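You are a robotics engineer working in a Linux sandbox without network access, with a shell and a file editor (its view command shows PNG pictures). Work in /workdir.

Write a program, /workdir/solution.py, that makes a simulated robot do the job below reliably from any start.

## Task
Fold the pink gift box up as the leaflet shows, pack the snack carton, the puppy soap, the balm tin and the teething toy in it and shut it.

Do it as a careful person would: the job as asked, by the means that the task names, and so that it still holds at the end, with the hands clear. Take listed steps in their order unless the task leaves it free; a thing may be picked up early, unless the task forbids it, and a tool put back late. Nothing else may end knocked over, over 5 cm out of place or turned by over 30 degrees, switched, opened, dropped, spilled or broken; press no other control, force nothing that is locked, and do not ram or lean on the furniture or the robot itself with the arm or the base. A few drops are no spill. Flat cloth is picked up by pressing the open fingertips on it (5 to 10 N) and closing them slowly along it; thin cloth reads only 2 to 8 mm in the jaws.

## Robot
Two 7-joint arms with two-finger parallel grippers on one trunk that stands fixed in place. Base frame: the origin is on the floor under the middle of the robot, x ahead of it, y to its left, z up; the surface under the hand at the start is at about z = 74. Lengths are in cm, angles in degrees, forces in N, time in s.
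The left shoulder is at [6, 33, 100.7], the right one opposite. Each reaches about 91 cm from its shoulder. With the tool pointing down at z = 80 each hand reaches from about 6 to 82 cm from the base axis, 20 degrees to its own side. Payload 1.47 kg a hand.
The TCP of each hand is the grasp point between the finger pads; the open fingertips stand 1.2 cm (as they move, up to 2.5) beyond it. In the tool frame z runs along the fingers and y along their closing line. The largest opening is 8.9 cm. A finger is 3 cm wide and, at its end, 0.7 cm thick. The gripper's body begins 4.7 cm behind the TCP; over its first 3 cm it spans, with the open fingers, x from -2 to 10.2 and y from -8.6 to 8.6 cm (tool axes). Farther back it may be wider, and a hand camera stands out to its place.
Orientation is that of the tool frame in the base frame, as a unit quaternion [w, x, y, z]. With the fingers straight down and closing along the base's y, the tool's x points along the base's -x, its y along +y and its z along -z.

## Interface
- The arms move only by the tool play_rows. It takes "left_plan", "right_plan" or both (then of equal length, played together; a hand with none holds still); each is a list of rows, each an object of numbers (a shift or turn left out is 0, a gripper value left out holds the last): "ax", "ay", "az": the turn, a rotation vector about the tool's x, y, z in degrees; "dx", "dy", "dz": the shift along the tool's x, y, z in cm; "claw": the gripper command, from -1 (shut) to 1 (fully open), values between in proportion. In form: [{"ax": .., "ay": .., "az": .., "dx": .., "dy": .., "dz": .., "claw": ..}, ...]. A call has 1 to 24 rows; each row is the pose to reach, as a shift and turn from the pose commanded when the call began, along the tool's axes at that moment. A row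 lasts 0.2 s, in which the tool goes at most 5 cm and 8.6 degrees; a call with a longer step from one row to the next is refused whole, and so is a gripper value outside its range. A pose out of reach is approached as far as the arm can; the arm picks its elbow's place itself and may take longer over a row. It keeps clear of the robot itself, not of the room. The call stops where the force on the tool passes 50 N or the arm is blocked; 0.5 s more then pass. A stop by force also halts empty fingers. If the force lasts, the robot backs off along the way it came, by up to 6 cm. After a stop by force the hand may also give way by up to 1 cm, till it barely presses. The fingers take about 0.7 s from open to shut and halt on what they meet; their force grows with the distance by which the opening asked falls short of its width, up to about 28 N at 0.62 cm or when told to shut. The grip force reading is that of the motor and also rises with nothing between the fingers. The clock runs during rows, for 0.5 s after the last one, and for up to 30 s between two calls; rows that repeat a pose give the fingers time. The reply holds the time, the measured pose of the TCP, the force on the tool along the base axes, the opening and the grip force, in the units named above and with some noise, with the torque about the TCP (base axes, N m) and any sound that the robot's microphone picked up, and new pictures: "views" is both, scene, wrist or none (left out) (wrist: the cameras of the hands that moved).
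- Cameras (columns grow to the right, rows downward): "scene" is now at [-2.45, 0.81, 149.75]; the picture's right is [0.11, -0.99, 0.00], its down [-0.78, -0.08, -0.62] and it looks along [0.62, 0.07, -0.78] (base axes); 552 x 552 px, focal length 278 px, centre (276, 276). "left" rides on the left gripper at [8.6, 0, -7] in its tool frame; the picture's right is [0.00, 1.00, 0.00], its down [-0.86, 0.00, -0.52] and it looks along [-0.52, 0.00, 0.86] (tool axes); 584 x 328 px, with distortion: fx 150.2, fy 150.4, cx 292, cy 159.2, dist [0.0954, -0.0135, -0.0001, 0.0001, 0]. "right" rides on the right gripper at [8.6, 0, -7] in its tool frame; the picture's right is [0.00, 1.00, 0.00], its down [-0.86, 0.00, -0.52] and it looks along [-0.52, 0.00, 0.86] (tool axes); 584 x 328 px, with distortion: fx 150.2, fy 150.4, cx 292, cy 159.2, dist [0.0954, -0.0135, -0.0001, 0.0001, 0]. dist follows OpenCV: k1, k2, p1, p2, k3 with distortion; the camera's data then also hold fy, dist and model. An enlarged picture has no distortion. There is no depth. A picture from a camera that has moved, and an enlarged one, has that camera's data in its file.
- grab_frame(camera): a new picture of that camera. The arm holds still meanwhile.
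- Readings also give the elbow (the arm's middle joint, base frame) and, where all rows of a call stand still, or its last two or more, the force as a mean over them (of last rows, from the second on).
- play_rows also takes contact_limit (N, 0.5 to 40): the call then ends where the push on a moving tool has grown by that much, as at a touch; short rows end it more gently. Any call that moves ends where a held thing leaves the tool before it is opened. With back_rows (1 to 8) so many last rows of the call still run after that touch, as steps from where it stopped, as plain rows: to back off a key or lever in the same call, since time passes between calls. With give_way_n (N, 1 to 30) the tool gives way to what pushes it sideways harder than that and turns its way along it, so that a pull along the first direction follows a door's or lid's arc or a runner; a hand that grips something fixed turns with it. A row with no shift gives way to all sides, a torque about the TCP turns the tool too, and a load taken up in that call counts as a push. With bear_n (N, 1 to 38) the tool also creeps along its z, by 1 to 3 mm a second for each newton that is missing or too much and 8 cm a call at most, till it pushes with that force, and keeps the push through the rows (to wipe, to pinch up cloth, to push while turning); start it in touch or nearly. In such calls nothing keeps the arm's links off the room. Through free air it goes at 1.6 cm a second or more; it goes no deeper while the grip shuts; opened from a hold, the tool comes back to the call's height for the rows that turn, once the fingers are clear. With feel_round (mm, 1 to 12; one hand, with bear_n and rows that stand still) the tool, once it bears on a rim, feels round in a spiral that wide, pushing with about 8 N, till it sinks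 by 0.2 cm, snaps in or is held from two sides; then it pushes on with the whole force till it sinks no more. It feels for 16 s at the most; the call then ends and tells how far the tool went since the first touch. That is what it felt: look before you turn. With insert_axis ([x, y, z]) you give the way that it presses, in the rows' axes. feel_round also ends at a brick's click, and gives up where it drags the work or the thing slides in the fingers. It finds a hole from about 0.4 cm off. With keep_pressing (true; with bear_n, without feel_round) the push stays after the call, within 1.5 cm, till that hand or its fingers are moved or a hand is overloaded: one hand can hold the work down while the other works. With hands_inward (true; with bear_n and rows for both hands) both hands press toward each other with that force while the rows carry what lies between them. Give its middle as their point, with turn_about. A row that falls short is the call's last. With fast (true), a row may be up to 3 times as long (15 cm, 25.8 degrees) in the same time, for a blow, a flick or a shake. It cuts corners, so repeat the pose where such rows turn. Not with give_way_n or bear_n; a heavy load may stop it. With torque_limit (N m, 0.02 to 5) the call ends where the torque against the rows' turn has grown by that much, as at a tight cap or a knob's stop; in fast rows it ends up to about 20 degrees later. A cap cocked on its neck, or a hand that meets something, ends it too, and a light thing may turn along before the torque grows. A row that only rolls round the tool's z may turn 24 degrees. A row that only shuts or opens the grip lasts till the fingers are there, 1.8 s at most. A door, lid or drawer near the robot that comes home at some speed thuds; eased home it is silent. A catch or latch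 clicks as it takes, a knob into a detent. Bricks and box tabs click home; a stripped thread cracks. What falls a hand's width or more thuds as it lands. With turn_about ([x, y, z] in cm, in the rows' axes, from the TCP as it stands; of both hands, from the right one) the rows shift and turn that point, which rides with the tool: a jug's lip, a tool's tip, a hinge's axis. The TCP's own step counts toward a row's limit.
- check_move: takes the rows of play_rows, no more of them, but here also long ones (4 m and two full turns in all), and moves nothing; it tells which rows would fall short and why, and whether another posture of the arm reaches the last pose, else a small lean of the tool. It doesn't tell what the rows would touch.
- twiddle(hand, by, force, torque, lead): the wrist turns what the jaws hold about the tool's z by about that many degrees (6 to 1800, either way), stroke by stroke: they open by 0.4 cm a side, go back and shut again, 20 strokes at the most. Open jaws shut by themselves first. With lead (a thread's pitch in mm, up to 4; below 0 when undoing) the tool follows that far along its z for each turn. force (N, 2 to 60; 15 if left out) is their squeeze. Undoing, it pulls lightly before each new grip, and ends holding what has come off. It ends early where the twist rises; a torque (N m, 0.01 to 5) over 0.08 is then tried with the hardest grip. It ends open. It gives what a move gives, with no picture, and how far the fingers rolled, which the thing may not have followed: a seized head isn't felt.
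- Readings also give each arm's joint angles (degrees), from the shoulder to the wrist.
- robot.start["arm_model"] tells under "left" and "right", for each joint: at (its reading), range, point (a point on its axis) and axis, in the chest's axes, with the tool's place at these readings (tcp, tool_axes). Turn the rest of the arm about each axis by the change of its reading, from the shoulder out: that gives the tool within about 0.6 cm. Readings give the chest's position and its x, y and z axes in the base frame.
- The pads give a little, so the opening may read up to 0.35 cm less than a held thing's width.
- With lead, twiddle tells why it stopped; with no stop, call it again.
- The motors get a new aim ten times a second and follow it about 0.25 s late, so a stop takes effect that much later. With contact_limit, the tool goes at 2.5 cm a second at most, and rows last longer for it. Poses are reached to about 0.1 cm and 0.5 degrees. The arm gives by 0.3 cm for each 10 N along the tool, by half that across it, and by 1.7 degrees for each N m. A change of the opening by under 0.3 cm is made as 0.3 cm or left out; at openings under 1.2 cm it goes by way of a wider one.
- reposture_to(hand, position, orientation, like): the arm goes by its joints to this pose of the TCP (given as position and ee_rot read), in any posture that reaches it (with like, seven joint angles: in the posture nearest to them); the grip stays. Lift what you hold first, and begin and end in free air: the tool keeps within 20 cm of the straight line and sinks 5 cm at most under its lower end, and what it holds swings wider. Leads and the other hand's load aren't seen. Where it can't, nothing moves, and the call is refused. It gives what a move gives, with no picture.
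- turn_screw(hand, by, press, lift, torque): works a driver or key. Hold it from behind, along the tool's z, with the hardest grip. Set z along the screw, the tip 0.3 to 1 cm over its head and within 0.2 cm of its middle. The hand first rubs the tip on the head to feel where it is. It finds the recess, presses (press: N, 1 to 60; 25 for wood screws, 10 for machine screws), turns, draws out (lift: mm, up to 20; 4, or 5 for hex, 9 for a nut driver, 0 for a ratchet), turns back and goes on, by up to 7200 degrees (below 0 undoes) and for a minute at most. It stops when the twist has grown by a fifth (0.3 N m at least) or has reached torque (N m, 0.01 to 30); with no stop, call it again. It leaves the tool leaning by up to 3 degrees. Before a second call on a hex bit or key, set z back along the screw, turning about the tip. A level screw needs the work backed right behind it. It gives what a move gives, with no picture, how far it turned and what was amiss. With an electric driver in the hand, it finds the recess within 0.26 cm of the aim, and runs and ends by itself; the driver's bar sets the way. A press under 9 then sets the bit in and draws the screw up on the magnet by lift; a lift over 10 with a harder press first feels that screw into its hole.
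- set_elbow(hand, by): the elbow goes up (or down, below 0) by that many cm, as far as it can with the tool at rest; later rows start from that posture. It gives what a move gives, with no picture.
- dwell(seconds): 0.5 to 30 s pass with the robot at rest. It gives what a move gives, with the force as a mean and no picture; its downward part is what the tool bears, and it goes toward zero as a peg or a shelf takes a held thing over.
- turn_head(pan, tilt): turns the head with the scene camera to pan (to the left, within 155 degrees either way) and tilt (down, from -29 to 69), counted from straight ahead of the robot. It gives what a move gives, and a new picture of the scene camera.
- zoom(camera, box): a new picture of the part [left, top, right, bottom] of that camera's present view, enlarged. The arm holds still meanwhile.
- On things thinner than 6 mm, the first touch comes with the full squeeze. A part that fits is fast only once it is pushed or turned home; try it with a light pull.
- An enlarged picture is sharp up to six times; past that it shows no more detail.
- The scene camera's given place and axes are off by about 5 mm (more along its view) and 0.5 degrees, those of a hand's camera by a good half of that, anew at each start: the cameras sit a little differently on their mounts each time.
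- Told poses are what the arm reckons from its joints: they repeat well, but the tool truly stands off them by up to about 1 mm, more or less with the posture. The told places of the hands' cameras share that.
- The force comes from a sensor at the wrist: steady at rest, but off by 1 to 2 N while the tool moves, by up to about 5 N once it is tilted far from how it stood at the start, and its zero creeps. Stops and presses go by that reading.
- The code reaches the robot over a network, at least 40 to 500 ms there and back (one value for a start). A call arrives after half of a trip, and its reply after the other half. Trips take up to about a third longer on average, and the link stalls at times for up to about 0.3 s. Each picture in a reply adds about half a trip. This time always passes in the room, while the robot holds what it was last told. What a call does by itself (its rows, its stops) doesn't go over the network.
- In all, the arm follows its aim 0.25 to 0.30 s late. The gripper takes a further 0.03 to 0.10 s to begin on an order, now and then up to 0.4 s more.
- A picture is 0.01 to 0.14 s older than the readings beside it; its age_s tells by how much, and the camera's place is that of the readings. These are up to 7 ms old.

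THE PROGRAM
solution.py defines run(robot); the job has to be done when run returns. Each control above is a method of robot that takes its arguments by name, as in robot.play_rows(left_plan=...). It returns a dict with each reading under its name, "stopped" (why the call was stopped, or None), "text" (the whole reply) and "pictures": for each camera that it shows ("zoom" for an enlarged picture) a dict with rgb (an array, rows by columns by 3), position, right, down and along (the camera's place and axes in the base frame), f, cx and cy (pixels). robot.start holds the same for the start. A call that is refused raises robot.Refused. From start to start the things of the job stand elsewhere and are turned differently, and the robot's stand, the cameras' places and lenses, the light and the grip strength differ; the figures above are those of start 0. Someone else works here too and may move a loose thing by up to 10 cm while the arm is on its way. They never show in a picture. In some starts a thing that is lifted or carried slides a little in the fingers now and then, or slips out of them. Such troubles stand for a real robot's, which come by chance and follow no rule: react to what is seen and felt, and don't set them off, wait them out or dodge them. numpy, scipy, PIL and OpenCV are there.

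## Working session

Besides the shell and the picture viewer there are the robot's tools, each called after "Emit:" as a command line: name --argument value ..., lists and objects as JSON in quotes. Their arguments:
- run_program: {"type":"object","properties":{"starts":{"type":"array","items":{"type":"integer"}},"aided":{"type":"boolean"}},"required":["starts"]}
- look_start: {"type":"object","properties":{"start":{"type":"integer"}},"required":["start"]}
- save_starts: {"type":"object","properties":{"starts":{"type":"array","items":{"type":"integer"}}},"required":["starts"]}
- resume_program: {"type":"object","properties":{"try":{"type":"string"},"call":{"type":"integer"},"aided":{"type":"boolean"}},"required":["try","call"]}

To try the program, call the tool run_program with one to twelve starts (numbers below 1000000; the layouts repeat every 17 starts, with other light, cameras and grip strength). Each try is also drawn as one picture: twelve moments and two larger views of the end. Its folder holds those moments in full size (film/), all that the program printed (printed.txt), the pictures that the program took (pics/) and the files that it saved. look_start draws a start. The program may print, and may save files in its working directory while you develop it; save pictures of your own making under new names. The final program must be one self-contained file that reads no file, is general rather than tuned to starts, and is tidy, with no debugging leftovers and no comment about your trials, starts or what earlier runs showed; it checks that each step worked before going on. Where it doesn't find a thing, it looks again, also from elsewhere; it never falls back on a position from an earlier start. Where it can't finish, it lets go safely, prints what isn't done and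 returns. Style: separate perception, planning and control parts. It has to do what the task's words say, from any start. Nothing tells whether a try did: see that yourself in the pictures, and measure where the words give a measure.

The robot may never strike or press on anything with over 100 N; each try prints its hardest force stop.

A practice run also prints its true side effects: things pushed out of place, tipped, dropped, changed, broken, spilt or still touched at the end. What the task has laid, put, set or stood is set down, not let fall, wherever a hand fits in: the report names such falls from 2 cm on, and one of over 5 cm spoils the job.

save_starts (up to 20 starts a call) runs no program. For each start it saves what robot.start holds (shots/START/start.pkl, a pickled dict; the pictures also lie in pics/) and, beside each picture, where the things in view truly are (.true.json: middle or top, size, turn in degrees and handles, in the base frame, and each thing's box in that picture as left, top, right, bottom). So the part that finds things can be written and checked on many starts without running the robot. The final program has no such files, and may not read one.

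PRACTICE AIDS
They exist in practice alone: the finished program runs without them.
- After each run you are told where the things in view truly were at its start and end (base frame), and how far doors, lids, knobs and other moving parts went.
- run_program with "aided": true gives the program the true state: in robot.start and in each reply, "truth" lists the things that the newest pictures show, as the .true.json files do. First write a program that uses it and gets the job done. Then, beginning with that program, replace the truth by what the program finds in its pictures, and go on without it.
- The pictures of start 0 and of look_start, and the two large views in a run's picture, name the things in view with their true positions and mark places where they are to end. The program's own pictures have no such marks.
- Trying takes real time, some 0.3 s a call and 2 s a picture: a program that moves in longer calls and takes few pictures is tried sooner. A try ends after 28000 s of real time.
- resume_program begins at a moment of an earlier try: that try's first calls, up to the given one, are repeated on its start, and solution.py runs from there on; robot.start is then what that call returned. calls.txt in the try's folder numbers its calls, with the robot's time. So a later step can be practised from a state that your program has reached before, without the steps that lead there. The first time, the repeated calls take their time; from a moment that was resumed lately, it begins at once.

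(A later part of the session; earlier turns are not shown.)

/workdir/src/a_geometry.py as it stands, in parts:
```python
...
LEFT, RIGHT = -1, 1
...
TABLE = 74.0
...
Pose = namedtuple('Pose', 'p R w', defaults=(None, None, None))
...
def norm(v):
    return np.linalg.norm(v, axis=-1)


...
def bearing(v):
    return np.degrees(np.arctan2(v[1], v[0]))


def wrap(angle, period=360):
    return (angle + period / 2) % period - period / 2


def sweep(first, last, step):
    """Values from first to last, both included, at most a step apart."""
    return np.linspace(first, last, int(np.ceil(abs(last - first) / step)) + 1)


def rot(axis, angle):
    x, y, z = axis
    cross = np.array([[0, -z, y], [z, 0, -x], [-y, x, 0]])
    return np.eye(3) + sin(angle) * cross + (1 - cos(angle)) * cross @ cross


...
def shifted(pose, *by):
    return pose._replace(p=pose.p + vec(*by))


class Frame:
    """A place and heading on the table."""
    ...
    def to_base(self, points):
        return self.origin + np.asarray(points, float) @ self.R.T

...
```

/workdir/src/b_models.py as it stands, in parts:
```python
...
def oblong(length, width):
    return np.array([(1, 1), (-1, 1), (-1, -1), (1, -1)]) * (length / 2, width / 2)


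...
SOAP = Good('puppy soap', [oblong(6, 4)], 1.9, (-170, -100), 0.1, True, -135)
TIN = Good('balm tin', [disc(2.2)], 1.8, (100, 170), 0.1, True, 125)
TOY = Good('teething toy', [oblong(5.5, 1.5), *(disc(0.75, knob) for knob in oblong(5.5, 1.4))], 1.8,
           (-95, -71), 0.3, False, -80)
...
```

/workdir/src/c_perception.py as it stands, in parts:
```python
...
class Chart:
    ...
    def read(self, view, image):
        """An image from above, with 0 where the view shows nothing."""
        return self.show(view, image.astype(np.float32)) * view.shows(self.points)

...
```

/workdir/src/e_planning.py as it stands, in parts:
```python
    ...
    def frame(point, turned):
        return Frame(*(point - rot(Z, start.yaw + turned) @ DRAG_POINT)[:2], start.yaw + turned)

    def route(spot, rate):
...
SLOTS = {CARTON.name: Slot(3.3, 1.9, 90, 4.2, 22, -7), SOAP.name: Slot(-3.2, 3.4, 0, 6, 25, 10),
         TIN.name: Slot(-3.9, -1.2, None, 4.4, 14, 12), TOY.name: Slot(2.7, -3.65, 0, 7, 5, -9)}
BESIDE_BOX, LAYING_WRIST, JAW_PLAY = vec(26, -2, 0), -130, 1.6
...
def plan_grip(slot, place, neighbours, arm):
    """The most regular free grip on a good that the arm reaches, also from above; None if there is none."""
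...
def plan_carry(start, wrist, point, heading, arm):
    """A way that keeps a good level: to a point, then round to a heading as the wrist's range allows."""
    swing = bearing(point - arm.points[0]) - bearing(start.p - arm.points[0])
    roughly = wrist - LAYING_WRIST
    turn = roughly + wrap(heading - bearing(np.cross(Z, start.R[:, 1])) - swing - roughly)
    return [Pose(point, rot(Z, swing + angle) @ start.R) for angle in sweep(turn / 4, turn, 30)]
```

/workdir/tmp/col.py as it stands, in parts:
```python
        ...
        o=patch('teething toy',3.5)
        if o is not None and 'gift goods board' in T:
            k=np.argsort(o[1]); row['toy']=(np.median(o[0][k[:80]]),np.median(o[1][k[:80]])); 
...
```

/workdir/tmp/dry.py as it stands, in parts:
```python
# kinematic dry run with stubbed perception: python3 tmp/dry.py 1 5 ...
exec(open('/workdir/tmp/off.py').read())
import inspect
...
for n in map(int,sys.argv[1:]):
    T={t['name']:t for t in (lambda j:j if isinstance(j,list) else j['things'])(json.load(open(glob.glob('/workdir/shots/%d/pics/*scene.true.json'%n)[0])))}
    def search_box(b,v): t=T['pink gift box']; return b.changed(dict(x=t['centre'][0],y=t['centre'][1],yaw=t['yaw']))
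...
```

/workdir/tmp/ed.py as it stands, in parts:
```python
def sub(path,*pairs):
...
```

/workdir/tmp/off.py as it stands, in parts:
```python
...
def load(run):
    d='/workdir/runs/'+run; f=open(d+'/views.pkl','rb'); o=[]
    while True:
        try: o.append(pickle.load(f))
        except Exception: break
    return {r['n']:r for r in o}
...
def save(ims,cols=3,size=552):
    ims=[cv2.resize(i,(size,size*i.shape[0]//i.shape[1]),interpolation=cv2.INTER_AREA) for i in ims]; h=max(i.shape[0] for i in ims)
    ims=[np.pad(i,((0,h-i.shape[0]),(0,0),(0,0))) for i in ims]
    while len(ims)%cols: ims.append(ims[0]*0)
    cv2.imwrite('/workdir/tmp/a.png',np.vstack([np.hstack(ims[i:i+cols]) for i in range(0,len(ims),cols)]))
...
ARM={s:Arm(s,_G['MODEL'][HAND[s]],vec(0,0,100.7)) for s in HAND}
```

View /workdir/runs/054_start31/film.png

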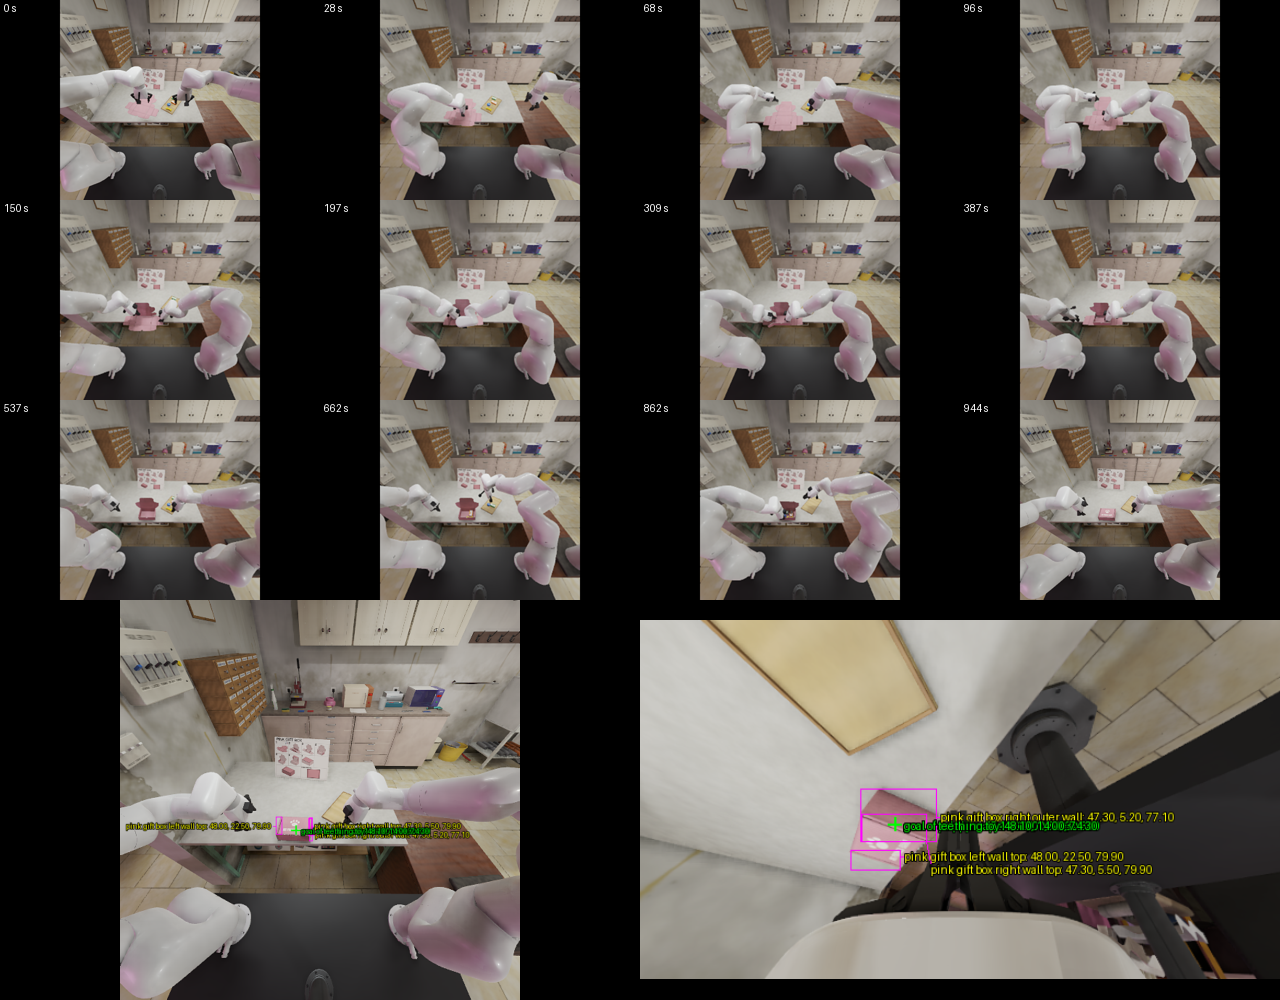

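```bash
cd /workdir; ls pics tmp | head -100
```

```text
pics:

tmp:
a.png
b.png
c.py
c1.py
col.py
d1.txt
d2.txt
dry.py
dt
ed.py
g.py
k.py
lg
lidreg.py
log.txt
m0.png
m1.png
m2.png
mont.py
off.py
r.py
r2.py
reg.py
res.py
show.sh
sm
src_048
sv.py
t1.py
t2.py
t3.py
t4.py
t5.py
t6.py
t7.py
v1.py
```

```bash
cd /workdir; cat tmp/off.py; cat src/a_geometry.py src/b_models.py
```

```text
import pickle,json,glob,time,sys
exec(''.join(open(f).read() for f in sorted(glob.glob('/workdir/src/*.py'))))
np.set_printoptions(precision=2,suppress=True,linewidth=200)
def load(run):
    d='/workdir/runs/'+run; f=open(d+'/views.pkl','rb'); o=[]
    while True:
        try: o.append(pickle.load(f))
        except Exception: break
    return {r['n']:r for r in o}
def view(r,fresh=False,cam=None):
    c=cam
    if c is None:
        c=Camera.__new__(Camera); c.__dict__.update(r['cams'][r['name']])
        if fresh: c.grey=None
    p=dict(r['pic']); p['rgb']=cv2.imdecode(p['rgb'],1)
    v=View(c,p,r['hull']); v.raw=p['rgb']; return v
def overlay(v,box=None,pink=False,tag=''):
    im=cv2.cvtColor((v.pink*210).astype(np.uint8),cv2.COLOR_GRAY2BGR) if pink else np.clip(v.raw*(170/v.camera.grey),0,255).astype(np.uint8)[...,::-1].copy()
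    if box is not None:
        e=Edges(box,v); e.support(.3)
        for p,o in zip(e.pixels,e.offsets): cv2.circle(im,tuple(np.round(p*8).astype(int)),12,(0,0,255) if np.isnan(o) else (0,200,0),-1,cv2.LINE_AA,3)
    cv2.putText(im,str(tag),(5,22),0,.8,(0,255,255),2); return im
def save(ims,cols=3,size=552):
    ims=[cv2.resize(i,(size,size*i.shape[0]//i.shape[1]),interpolation=cv2.INTER_AREA) for i in ims]; h=max(i.shape[0] for i in ims)
    ims=[np.pad(i,((0,h-i.shape[0]),(0,0),(0,0))) for i in ims]
    while len(ims)%cols: ims.append(ims[0]*0)
    cv2.imwrite('/workdir/tmp/a.png',np.vstack([np.hstack(ims[i:i+cols]) for i in range(0,len(ims),cols)]))
_G={}; exec(open('/workdir/dev/lib0.py').read().split('import builtins')[0],_G)
Arm.hull=lambda a,j,p: a.forearm_hull(j)+hand_hull(p)
ARM={s:Arm(s,_G['MODEL'][HAND[s]],vec(0,0,100.7)) for s in HAND}
"""Fold the pink gift box, pack the four goods into it and shut it.

The flat blank is slid to the table's edge, so that a finger gets under its panels. One hand then holds
it down while the other folds a crease well past its final angle, since card springs back. After each
step a jointed model of the box is fitted to a picture, which gives its place and checks the fold.

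Parts: geometry, models, perception, planning, control. Lengths are in cm and angles in degrees.
The box frame (u, v, z) stands on the table under the middle of the box's floor; v points to the lid.
"""
import itertools
import re
from collections import namedtuple

import cv2
import numpy as np
from scipy.ndimage import map_coordinates
from scipy.spatial.transform import Rotation

# ======================================================================================================
# Geometry
# ======================================================================================================

X, Y, Z = np.eye(3)
LEFT, RIGHT = -1, 1
HAND = {LEFT: 'left', RIGHT: 'right'}
TABLE = 74.0

# Place, rotation and opening of a hand; None keeps what there is.
Pose = namedtuple('Pose', 'p R w', defaults=(None, None, None))


class Unfinished(Exception):
    """A step can't be completed."""


def vec(*values):
    return np.array(values, float)


def norm(v):
    return np.linalg.norm(v, axis=-1)


def unit(v):
    return v / (norm(v)[..., None] + 1e-12)


def sin(angle):
    return np.sin(np.radians(angle))


def cos(angle):
    return np.cos(np.radians(angle))


def bearing(v):
    return np.degrees(np.arctan2(v[1], v[0]))


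def wrap(angle, period=360):
    return (angle + period / 2) % period - period / 2


def sweep(first, last, step):
    """Values from first to last, both included, at most a step apart."""
    return np.linspace(first, last, int(np.ceil(abs(last - first) / step)) + 1)


def rot(axis, angle):
    x, y, z = axis
    cross = np.array([[0, -z, y], [z, 0, -x], [-y, x, 0]])
    return np.eye(3) + sin(angle) * cross + (1 - cos(angle)) * cross @ cross


def to_turn(R):
    return np.degrees(Rotation.from_matrix(R).as_rotvec())


def from_turn(turn):
    return rot(unit(turn), norm(turn))


def shifted(pose, *by):
    return pose._replace(p=pose.p + vec(*by))


class Frame:
    """A place and heading on the table."""

    def __init__(self, x, y, yaw, z=TABLE):
        self.origin, self.yaw, self.R = vec(x, y, z), yaw, rot(Z, yaw)

    def place(self):
        return {'x': self.origin[0], 'y': self.origin[1], 'yaw': self.yaw}

    def moved(self, u, v):
        return Frame(*self.to_base((u, v, 0))[:2], self.yaw)

    def to_base(self, points):
        return self.origin + np.asarray(points, float) @ self.R.T

    def to_local(self, points):
        return (points - self.origin) @ self.R

    def pose_to_base(self, pose):
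        return Pose(self.to_base(pose.p), self.R @ pose.R, pose.w)

    def pose_to_local(self, pose):
        return Pose(self.to_local(pose.p), self.R.T @ pose.R, pose.w)


# ======================================================================================================
# Models: the box, the goods, the hands and the arms
# ======================================================================================================

HALF_CARD = 0.13
HALF_LENGTH, HALF_WIDTH = 8.83, 5.9
WALL, WALL_TOP, LID_LENGTH = 5.82, 0.66, 11.43
EAR_HINGE, WING_HINGE = 8.48, 7.75
SIDE_PARTS = ('outer', 'top', 'inner')

Panel = namedtuple('Panel', 'parent hinge axis outline')


def cut_blank():
    """The panels of the flat blank, parents first; a positive fold angle lifts a panel."""
    def both_halves(half):
        return half + [(-u, v) for u, v in half[::-1]]

    panels = {
        'floor': Panel(None, None, None, both_halves([(8.83, -5.9), (8.83, 5.9)])),
        'front': Panel('floor', -5.9 * Y, -X, both_halves(
            [(0.4, -10.6), (0.9, -11.0), (1.1, -11.65), (8.48, -11.65), (8.48, -5.9)])),
        'back': Panel('floor', 5.9 * Y, X, both_halves([(8.48, 5.9), (8.48, 11.73)])),
        'lid': Panel('back', 11.73 * Y, X, both_halves([(7.75, 11.73), (7.75, 23.16)])),
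        'flap': Panel('lid', 23.16 * Y, X, both_halves(
            [(7.25, 23.16), (7.25, 26.0), (6.95, 27.15), (6.1, 28.0), (4.95, 28.3)])),
    }
    ear = [(8.48, 6.05), (13.7, 6.1), (14, 6.45), (14, 9.85), (11.5, 11.25), (8.48, 11.45)]
    right_half = (
        ('front ear', 'front', [(u, -v) for u, v in ear[::-1]]),
        ('back ear', 'back', ear),
        ('outer', 'floor', [(8.83, -6), (14.65, -6), (14.65, 6), (8.83, 6)]),
        ('top', '{} outer', [(14.65, -5.65), (15.31, -5.62), (15.31, 5.62), (14.65, 5.65)]),
        ('inner', '{} top', [(15.31, -5.62), (20.9, -5.3), (20.9, 5.3), (15.31, 5.62)]),
        ('wing', 'lid', [(7.75, 12), (8.9, 12.15), (9.9, 12.8), (11.2, 14.4), (12.6, 16.8),
                         (12.6, 20.75), (7.75, 22.35)]),
    )
    for side, (name, parent, outline) in itertools.product(HAND, right_half):
        panels[f'{HAND[side]} {name}'] = Panel(parent.format(HAND[side]), side * outline[0][0] * X,
                                               -side * Y, [(side * u, v) for u, v in outline[::side]])
    return panels


class Blank:
    """The blank's panels, a map of them, and points along their edges."""

    CELL, REACH = 0.04, 30

    def __init__(self):
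        self.panels = cut_blank()
        self.names = list(self.panels)
        self.map = np.zeros([round(2 * self.REACH / self.CELL)] * 2, np.uint8)
        edges = []
        for index, panel in enumerate(self.panels.values()):
            corners = np.array(panel.outline, float)
            cv2.fillPoly(self.map, [self._cells(corners)], index + 1)
            for a, b in zip(corners, np.roll(corners, -1, axis=0)):
                count, (du, dv) = int(norm(b - a) / 0.4), unit(b - a)
                edges += [(*(a + (b - a) * (i + 0.5) / count), 0, dv, -du, 0, index) for i in range(count)]
        edges = np.array(edges)
        self.points, self.normals, self.owners = edges[:, :3], edges[:, 3:6], edges[:, 6].astype(int)
        parents = np.array([self.names.index(p.parent or 'floor') for p in self.panels.values()] + [-1])
        beyond = self.panel_at(self.points + 0.1 * self.normals)
        self.is_cut = (parents[self.owners] != beyond) & (parents[beyond] != self.owners)
        self.rim = self.points[beyond < 0]

    def _cells(self, points):
        cells = np.round((points[:, :2] + self.REACH) / self.CELL)
        return np.clip(cells, 0, len(self.map) - 1).astype(np.int32)

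    def panel_at(self, points):
        """Index of the panel at each point of the flat blank, or -1."""
        cells = self._cells(points)
        return self.map[cells[:, 1], cells[:, 0]].astype(int) - 1

    def carried_by(self, name):
        """Indices of a panel and of all that hang on it."""
        children = [child for child, panel in self.panels.items() if panel.parent == name]
        return [self.names.index(name)] + [i for child in children for i in self.carried_by(child)]


BLANK = Blank()


class Box(Frame):
    """The box: its place and the angle of each crease."""

    def __init__(self, state):
        super().__init__(state['x'], state['y'], state['yaw'])
        self.state = {**dict.fromkeys(BLANK.names[1:], 0.0), **state}
        frames = {'floor': (self.R, self.origin + HALF_CARD * Z)}
        for name in BLANK.names[1:]:
            panel = BLANK.panels[name]
            R, offset = frames[panel.parent]
            folded = R @ rot(panel.axis, self[name])
            frames[name] = (folded, offset + (R - folded) @ panel.hinge)
        self.panel_R, self.panel_offset = map(np.array, zip(*frames.values()))

    def __getitem__(self, name):
        return self.state[name]

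    def changed(self, changes):
        return Box({**self.state, **changes})

    def loose_creases(self):
        """The creases that may spring: those of panels off the table, but for the sides."""
        lifted = {i for name in ('front', 'back') if abs(self[name]) > 2 for i in BLANK.carried_by(name)}
        return [BLANK.names[i] for i in sorted(lifted)]

    def turn(self, directions, owners):
        return np.einsum('nij,nj->ni', self.panel_R[owners], directions)

    def carry(self, points, owners):
        """Where points of the flat blank are now."""
        return self.turn(points, owners) + self.panel_offset[owners]

    def outlines(self):
        return [np.array(panel.outline) @ R[:, :2].T + offset
                for panel, R, offset in zip(BLANK.panels.values(), self.panel_R, self.panel_offset)]

    def depth(self, eye, rays):
        """How far each ray goes till it meets card."""
        nearest = np.full(len(rays), np.inf)
        for index, (R, offset) in enumerate(zip(self.panel_R, self.panel_offset)):
            start, along = (eye - offset) @ R, rays @ R
            length = (np.sign(start[2]) * HALF_CARD - start[2]) / (along[:, 2] + 1e-9)
            hit = (length > 0) & (BLANK.panel_at(start + along * length[:, None]) == index)
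            nearest[hit] = np.minimum(nearest, length)[hit]
        return nearest


# Goods are prisms over convex parts. Their colour is a range of hues and a least vividness; a labelled
# one also has white parts, and parts of a pale hue where the light glares on it.
Good = namedtuple('Good', 'name parts height hues vividness labelled pale_hue')
Sighting = namedtuple('Sighting', 'good merit frame on')
SURFACES = {'table': TABLE, 'board': TABLE + 0.8, 'box': TABLE + 2 * HALF_CARD}


def oblong(length, width):
    return np.array([(1, 1), (-1, 1), (-1, -1), (1, -1)]) * (length / 2, width / 2)


def disc(radius, centre=(0, 0)):
    return np.array([(cos(angle), sin(angle)) for angle in range(0, 360, 15)]) * radius + centre


CARTON = Good('snack carton', [oblong(7, 4.2)], 2.0, (-72, -30), 0.21, True, -22)
SOAP = Good('puppy soap', [oblong(6, 4)], 1.9, (-170, -100), 0.1, True, -135)
TIN = Good('balm tin', [disc(2.2)], 1.8, (100, 170), 0.1, True, 125)
TOY = Good('teething toy', [oblong(5.5, 1.5), *(disc(0.75, knob) for knob in oblong(5.5, 1.4))], 1.8,
           (-95, -71), 0.3, False, -80)

OPEN = 8.9
HAND_CAMERA = Pose(vec(8.6, 0, -7), np.column_stack([Y, vec(-0.855, 0, -0.519), vec(-0.519, 0, 0.855)]))


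def tip_depth(w):
    """How far the fingertips stand beyond the TCP at an opening."""
    return np.sqrt(5.5 ** 2 - (w / 2 - 0.9) ** 2) - 3.0


def tip_corners(w=0, fingers=(1, -1)):
    """Corners of the fingertips and of the plates on their backs, from the point between the tips."""
    corners = ((1.4, 0, 0.12), (1.4, 0.66, 0), (0.75, 1.25, 0.9))
    return np.array([(sx * x, finger * (w / 2 + y), -z)
                     for finger in fingers for sx in (-1, 1) for x, y, z in corners])


def chain(a, b, radius):
    """A row of balls (x, y, z, radius); a hull is a list of balls that together cover something."""
    return [(*(a + (b - a) * t), radius) for t in sweep(0, 1, 0.6 * radius / norm(b - a))]


def hand_hull(pose):
    def on_hand(*point):
        return pose.p + pose.R @ vec(*point)

    balls = [(*on_hand(0, 0, -9), 6), (*on_hand(-4.4, 0, -10), 3.2)]
    balls += chain(on_hand(9, 0, -8.3), on_hand(3.5, 0, -12.5), 2.5)
    for finger in (1, -1):
        root = on_hand(0, finger * (pose.w / 2 + 0.8), -2)
        balls += chain(on_hand(0, finger * (pose.w / 2 + 0.3), 1.4), root, 2.1)
        balls += chain(root, on_hand(0, finger * (pose.w / 2 + 4), -5.5), 2.1)
    return balls


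class Arm:
    """Kinematics of one arm."""

    def __init__(self, side, model, chest):
        self.side, self.zero, self.limits = side, np.array(model['at']), np.array(model['range'])
        self.points, self.axes = np.array(model['point']) + chest, unit(np.array(model['axis']))
        self.tcp = np.array(model['tcp']) + chest
        self.tool = Rotation.from_matrix(np.array(model['tool_axes']).T).as_matrix()

    def forward(self, joints):
        """The tool's pose, and a point and the direction of each joint's axis."""
        R, offset, points, axes = np.eye(3), np.zeros(3), [], []
        turns = Rotation.from_rotvec(self.axes * np.radians(joints - self.zero)[:, None]).as_matrix()
        for point, axis, turn in zip(self.points, self.axes, turns):
            points.append(R @ point + offset)
            axes.append(R @ axis)
            R, offset = R @ turn, offset + R @ (point - turn @ point)
        return Pose(R @ self.tcp + offset, R @ self.tool), np.array(points), np.array(axes)

    def solve(self, pose, joints, margin):
        """Joint angles near the given ones that reach a pose, or None."""
        for _ in range(40):
            tool, points, axes = self.forward(joints)
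            error = np.r_[pose.p - tool.p, 30 * np.radians(to_turn(pose.R @ tool.R.T))]
            if norm(error) < 0.02:
                return joints
            J = np.vstack([np.cross(axes, tool.p - points).T, 30 * axes.T])
            step = np.degrees(J.T @ np.linalg.solve(J @ J.T + 4 * np.eye(6), error))
            step *= min(1, 20 / np.abs(step).max())
            joints = np.clip(joints + step, self.limits[:, 0] + margin, self.limits[:, 1] - margin)
        return None

    def _solutions(self, pose, elbows, wrists, margin):
        swing = self.side * bearing(pose.p - self.points[0])
        for q3, q5, q7 in itertools.product(elbows, wrists, (-120, 0, 120)):
            joints = self.solve(pose, vec(swing - 0.7 * q3, 35, q3, 100, q5, 70, q7), margin)
            if joints is not None:
                yield joints

    def reaches(self, pose):
        """Whether the arm gets to a pose with its elbow up and with play left in the wrist."""
        return any(abs(q[2]) < 40 and abs(q[6]) < 170 for q in self._solutions(pose, (-10,), (0,), 0))

    def posture(self, pose):
        """Joint angles for a pose, with the elbow up and slightly out and far from the limits, or None."""
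        def strain(q):
            return (0.5 * abs(q[2] + 20) + 0.1 * abs(q[4]) + 3 * max(0, 15 - q[5]) + max(0, -20 - q[1])
                    + max(0, abs(q[6]) - 100) + max(0, abs(q[0]) - 140))

        return min(self._solutions(pose, (0, -40, 40), (0, -70, 70), 4), key=strain, default=None)

    def forearm_hull(self, joints):
        tool, points, _ = self.forward(joints)
        return chain(points[3], points[5], 7) + chain(points[5], tool.p - 9 * tool.R[:, 2], 6)
```

```bash
cd /workdir; cat > tmp/t8.py <<'E'
exec(open('/workdir/tmp/off.py').read())
ims=[]
for n in range(17):
    j=json.load(open(glob.glob('/workdir/shots/%d/pics/*scene.true.json'%n)[0])); T={t['name']:t for t in (j if isinstance(j,list) else j['things'])}
    for f in glob.glob('/workdir/shots/%d/pics/*.true.json'%n):
        j=json.load(open(f)); T.update({t['name']:t for t in (j if isinstance(j,list) else j['things'])})
    E={0:45.5,13:45.5,1:50.4}.get(n,39.6); box=Frame(E+8,{16:21.5,12:18,8:17}.get(n,14),-90)
    im=np.full((260,320,3),255,np.uint8); P=lambda p:np.round(np.stack([(30-np.array(p)[...,1])*4,(100-np.array(p)[...,0])*4],-1)).astype(np.int32)
    cv2.polylines(im,[P(box.to_base([(*c,0) for c in oblong(17.6,11.8)]))],True,(200,0,255),2)
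    cv2.line(im,P((E,30)),P((E,-50)),(0,0,0))
    t=T['gift goods board']; cv2.polylines(im,[P(Frame(*t['centre'][:2],t['yaw']).to_base([(*c,0) for c in oblong(16,28)]))],True,(0,150,200),1)
    S=[Sighting(g,1,Frame(*T[g.name]['centre'][:2],T[g.name]['yaw'],74.8),'board') for g in (CARTON,SOAP,TIN,TOY) if g.name in T]
    for i,(s,c) in enumerate(zip(S,[(0,100,255),(0,180,0),(255,0,0),(0,220,220)])):
        for part in s.good.parts: cv2.fillPoly(im,[P(s.frame.to_base([(*x,0) for x in part]))],c)
        way=[s.frame.origin,box.to_base(BESIDE_BOX)]
        if 'plan_route' in globals():
            g=plan_grip(SLOTS[s.good.name],s.frame,S[i+1:],ARM[RIGHT]); way=[s.frame.origin,*plan_route(shifted(g,0,0,2.8),box,S[i+1:],ARM[RIGHT])]
        cv2.polylines(im,[P(way)],False,c,1)
    cv2.putText(im,str(n)+' '+','.join(k for k in T if 'gift' not in k and k not in SLOTS),(5,15),0,.45,(0,0,0)); ims.append(im)
save(ims,5,320)
E
python3 tmp/t8.py
```

```text
Traceback (most recent call last):
  File "/workdir/tmp/t8.py", line 11, in <module>
    t=T['gift goods board']; cv2.polylines(im,[P(Frame(*t['centre'][:2],t['yaw']).to_base([(*c,0) for c in oblong(16,28)]))],True,(0,150,200),1)
      ~^^^^^^^^^^^^^^^^^^^^
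KeyError: 'gift goods board'
```

View /workdir/tmp/a.png

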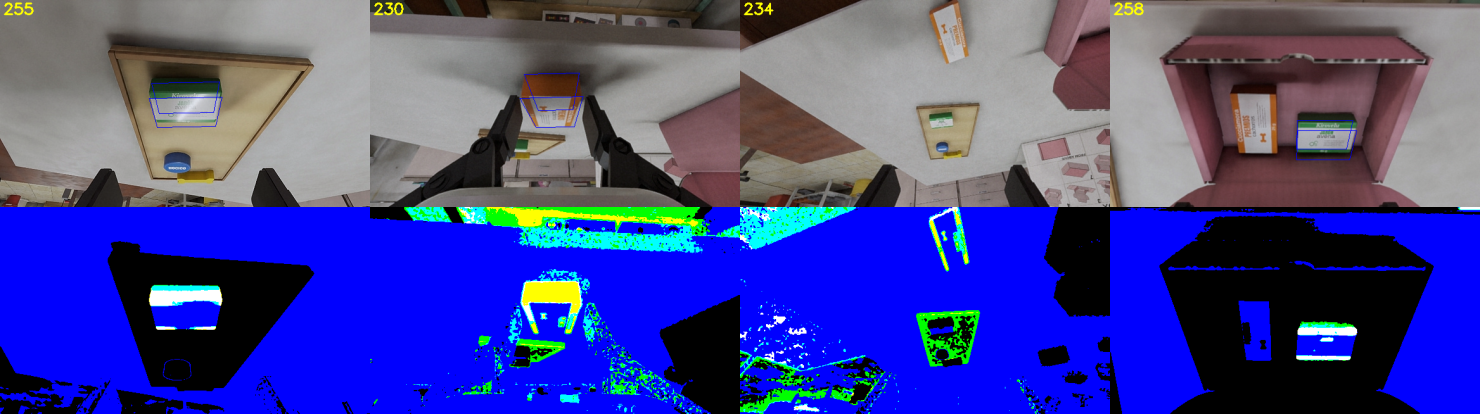

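```bash
cd /workdir; sed -i "s/t=T\['gift goods board'\];/t=T.get('gift goods board',dict(centre=(0,0),yaw=0));/" tmp/t8.py; python3 tmp/t8.py
```

```text
(no output)
```

View /workdir/tmp/a.png

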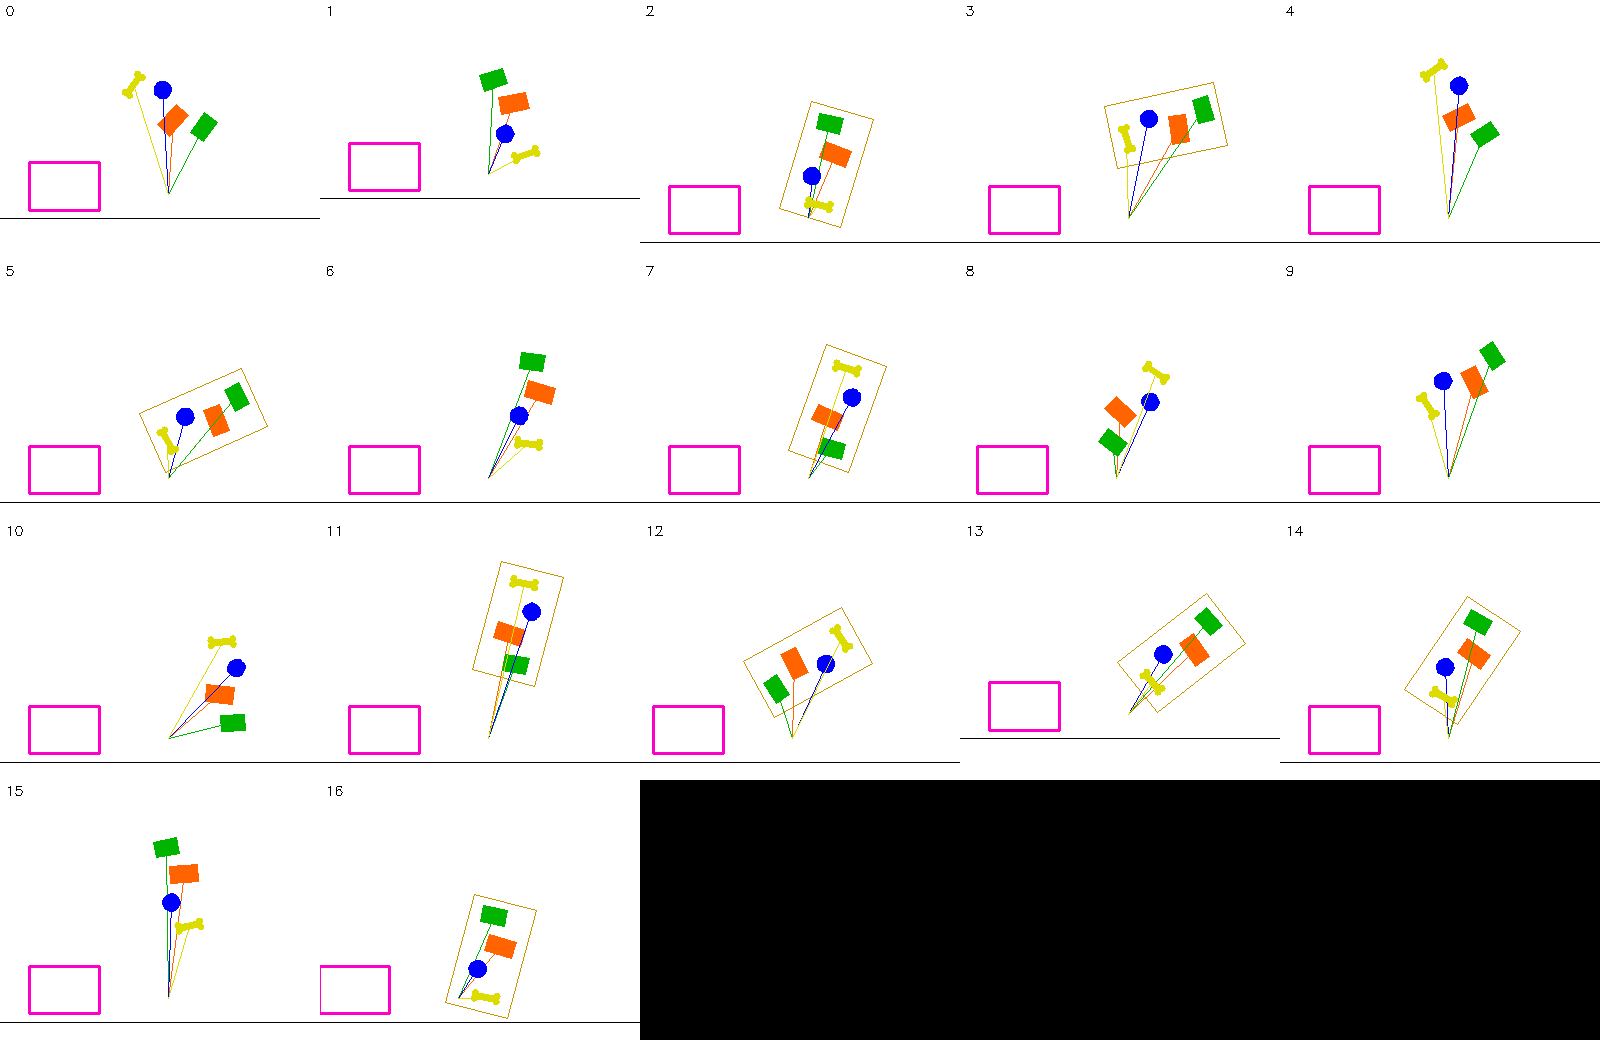

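```bash
cd /workdir; cat tmp/ed.py; cp -r src tmp/src_054
python3 - <<'E'
exec(open('/workdir/tmp/ed.py').read())
sub('e','def plan_carry(start, wrist, point, heading, arm):@@@    return [Pose(point, rot(Z, swing + angle)','''def plan_route(start, box, neighbours, arm):
    """Two points of a short, low way to the side of the box that doesn't lead over the other goods."""
    def cost(via):
        way = np.vstack([np.linspace(start.p, via, 15), np.linspace(via, goal, 15)])
        gaps = np.array([norm((way - other.frame.origin)[:, :2]) for other in neighbours])
        return norm(via - start.p) + norm(goal - via) + np.maximum(0, 6 - gaps).sum()

    height = max(start.p[2] - TABLE, 6.3)
    goal = box.to_base(BESIDE_BOX + height * Z)
    detours = box.to_base(list(itertools.product(range(24, 43, 2), range(0, 36, 2), [height])))
    in_reach = norm(detours - arm.points[0]) < norm(start.p - arm.points[0])
    return min([(start.p + goal) / 2, *detours[in_reach]], key=cost), goal


def plan_carry(start, wrist, route, heading, arm):
    """Poses that keep a good level: along a route, then round to a heading as the wrist's range allows."""
    swerve, swing = (bearing(point - arm.points[0]) - bearing(start.p - arm.points[0]) for point in route)
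    roughly = wrist - LAYING_WRIST
    turn = roughly + wrap(heading - bearing(np.cross(Z, start.R[:, 1])) - swing - roughly)
''')
sub('e','''    return [Pose(point, rot(Z, swing + angle) @ start.R) for angle in sweep(turn / 4, turn, 30)]''',
'''    turning = [Pose(route[1], rot(Z, swing + angle) @ start.R) for angle in sweep(turn / 4, turn, 30)]
    return [Pose(route[0], rot(Z, swerve + turn / 8) @ start.R), *turning]''')
E
python3 tmp/t8.py; cat tmp/t4.py
```

```text
def sub(path,*pairs):
    path='/workdir/src/'+{'a':'a_geometry','b':'b_models','c':'c_perception','e':'e_planning','g':'g_control'}[path]+'.py' if len(path)==1 else path
    s=open(path).read()
    for a,b in zip(pairs[::2],pairs[1::2]):
        if '@@@' in a:
            x,y=a.split('@@@'); assert s.count(x)==1,(s.count(x),x); i=s.index(x); j=s.index(y,i+len(x)) if y else len(s); s=s[:i]+b+s[j:]
        else:
            assert s.count(a)==1,(s.count(a),a); s=s.replace(a,b)
    open(path,'w').write(s)
exec(open('/workdir/tmp/off.py').read())
# t4 run:GOOD:n ...
ims=[]; ms=[]
for a in sys.argv[1:]:
    run,g,n=a.split(':'); R=load(run); good=globals()[g]; n=int(n)
    v=view(R[n]); t=R[n]['truth'].get(good.name); e=R[n]['edge']['x']; top=Chart((e+2,e+50),(-38,55),75.5)
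    f=find_good(good,v,top.part(vec(*t['centre']),15) if t else top); print(n,t and (t['centre'],t['yaw'],t.get('tilt')),f and (f.frame.origin,int(f.frame.yaw),'%.2f'%f.merit,f.on))
    im=overlay(v,tag=n)
    if f:
      for part in good.parts:
        for z in (0,good.height): cv2.polylines(im,[v.project(f.frame.to_base([(*p,z) for p in part])).astype(np.int32)],True,(255,0,0),1)
    hue,viv=hue_and_vividness(v.rgb); oh=(hue>good.hues[0])&(hue<good.hues[1])
    ims.append(im); ms.append((np.dstack([(np.abs(hue-good.pale_hue)<24)|(viv<.06),oh&(viv>.06),oh&(viv>good.vividness)&(v.rgb.max(2)>40)])*255).astype(np.uint8))
save(ims+ms,len(ims),min(480,1480//len(ims)))
```

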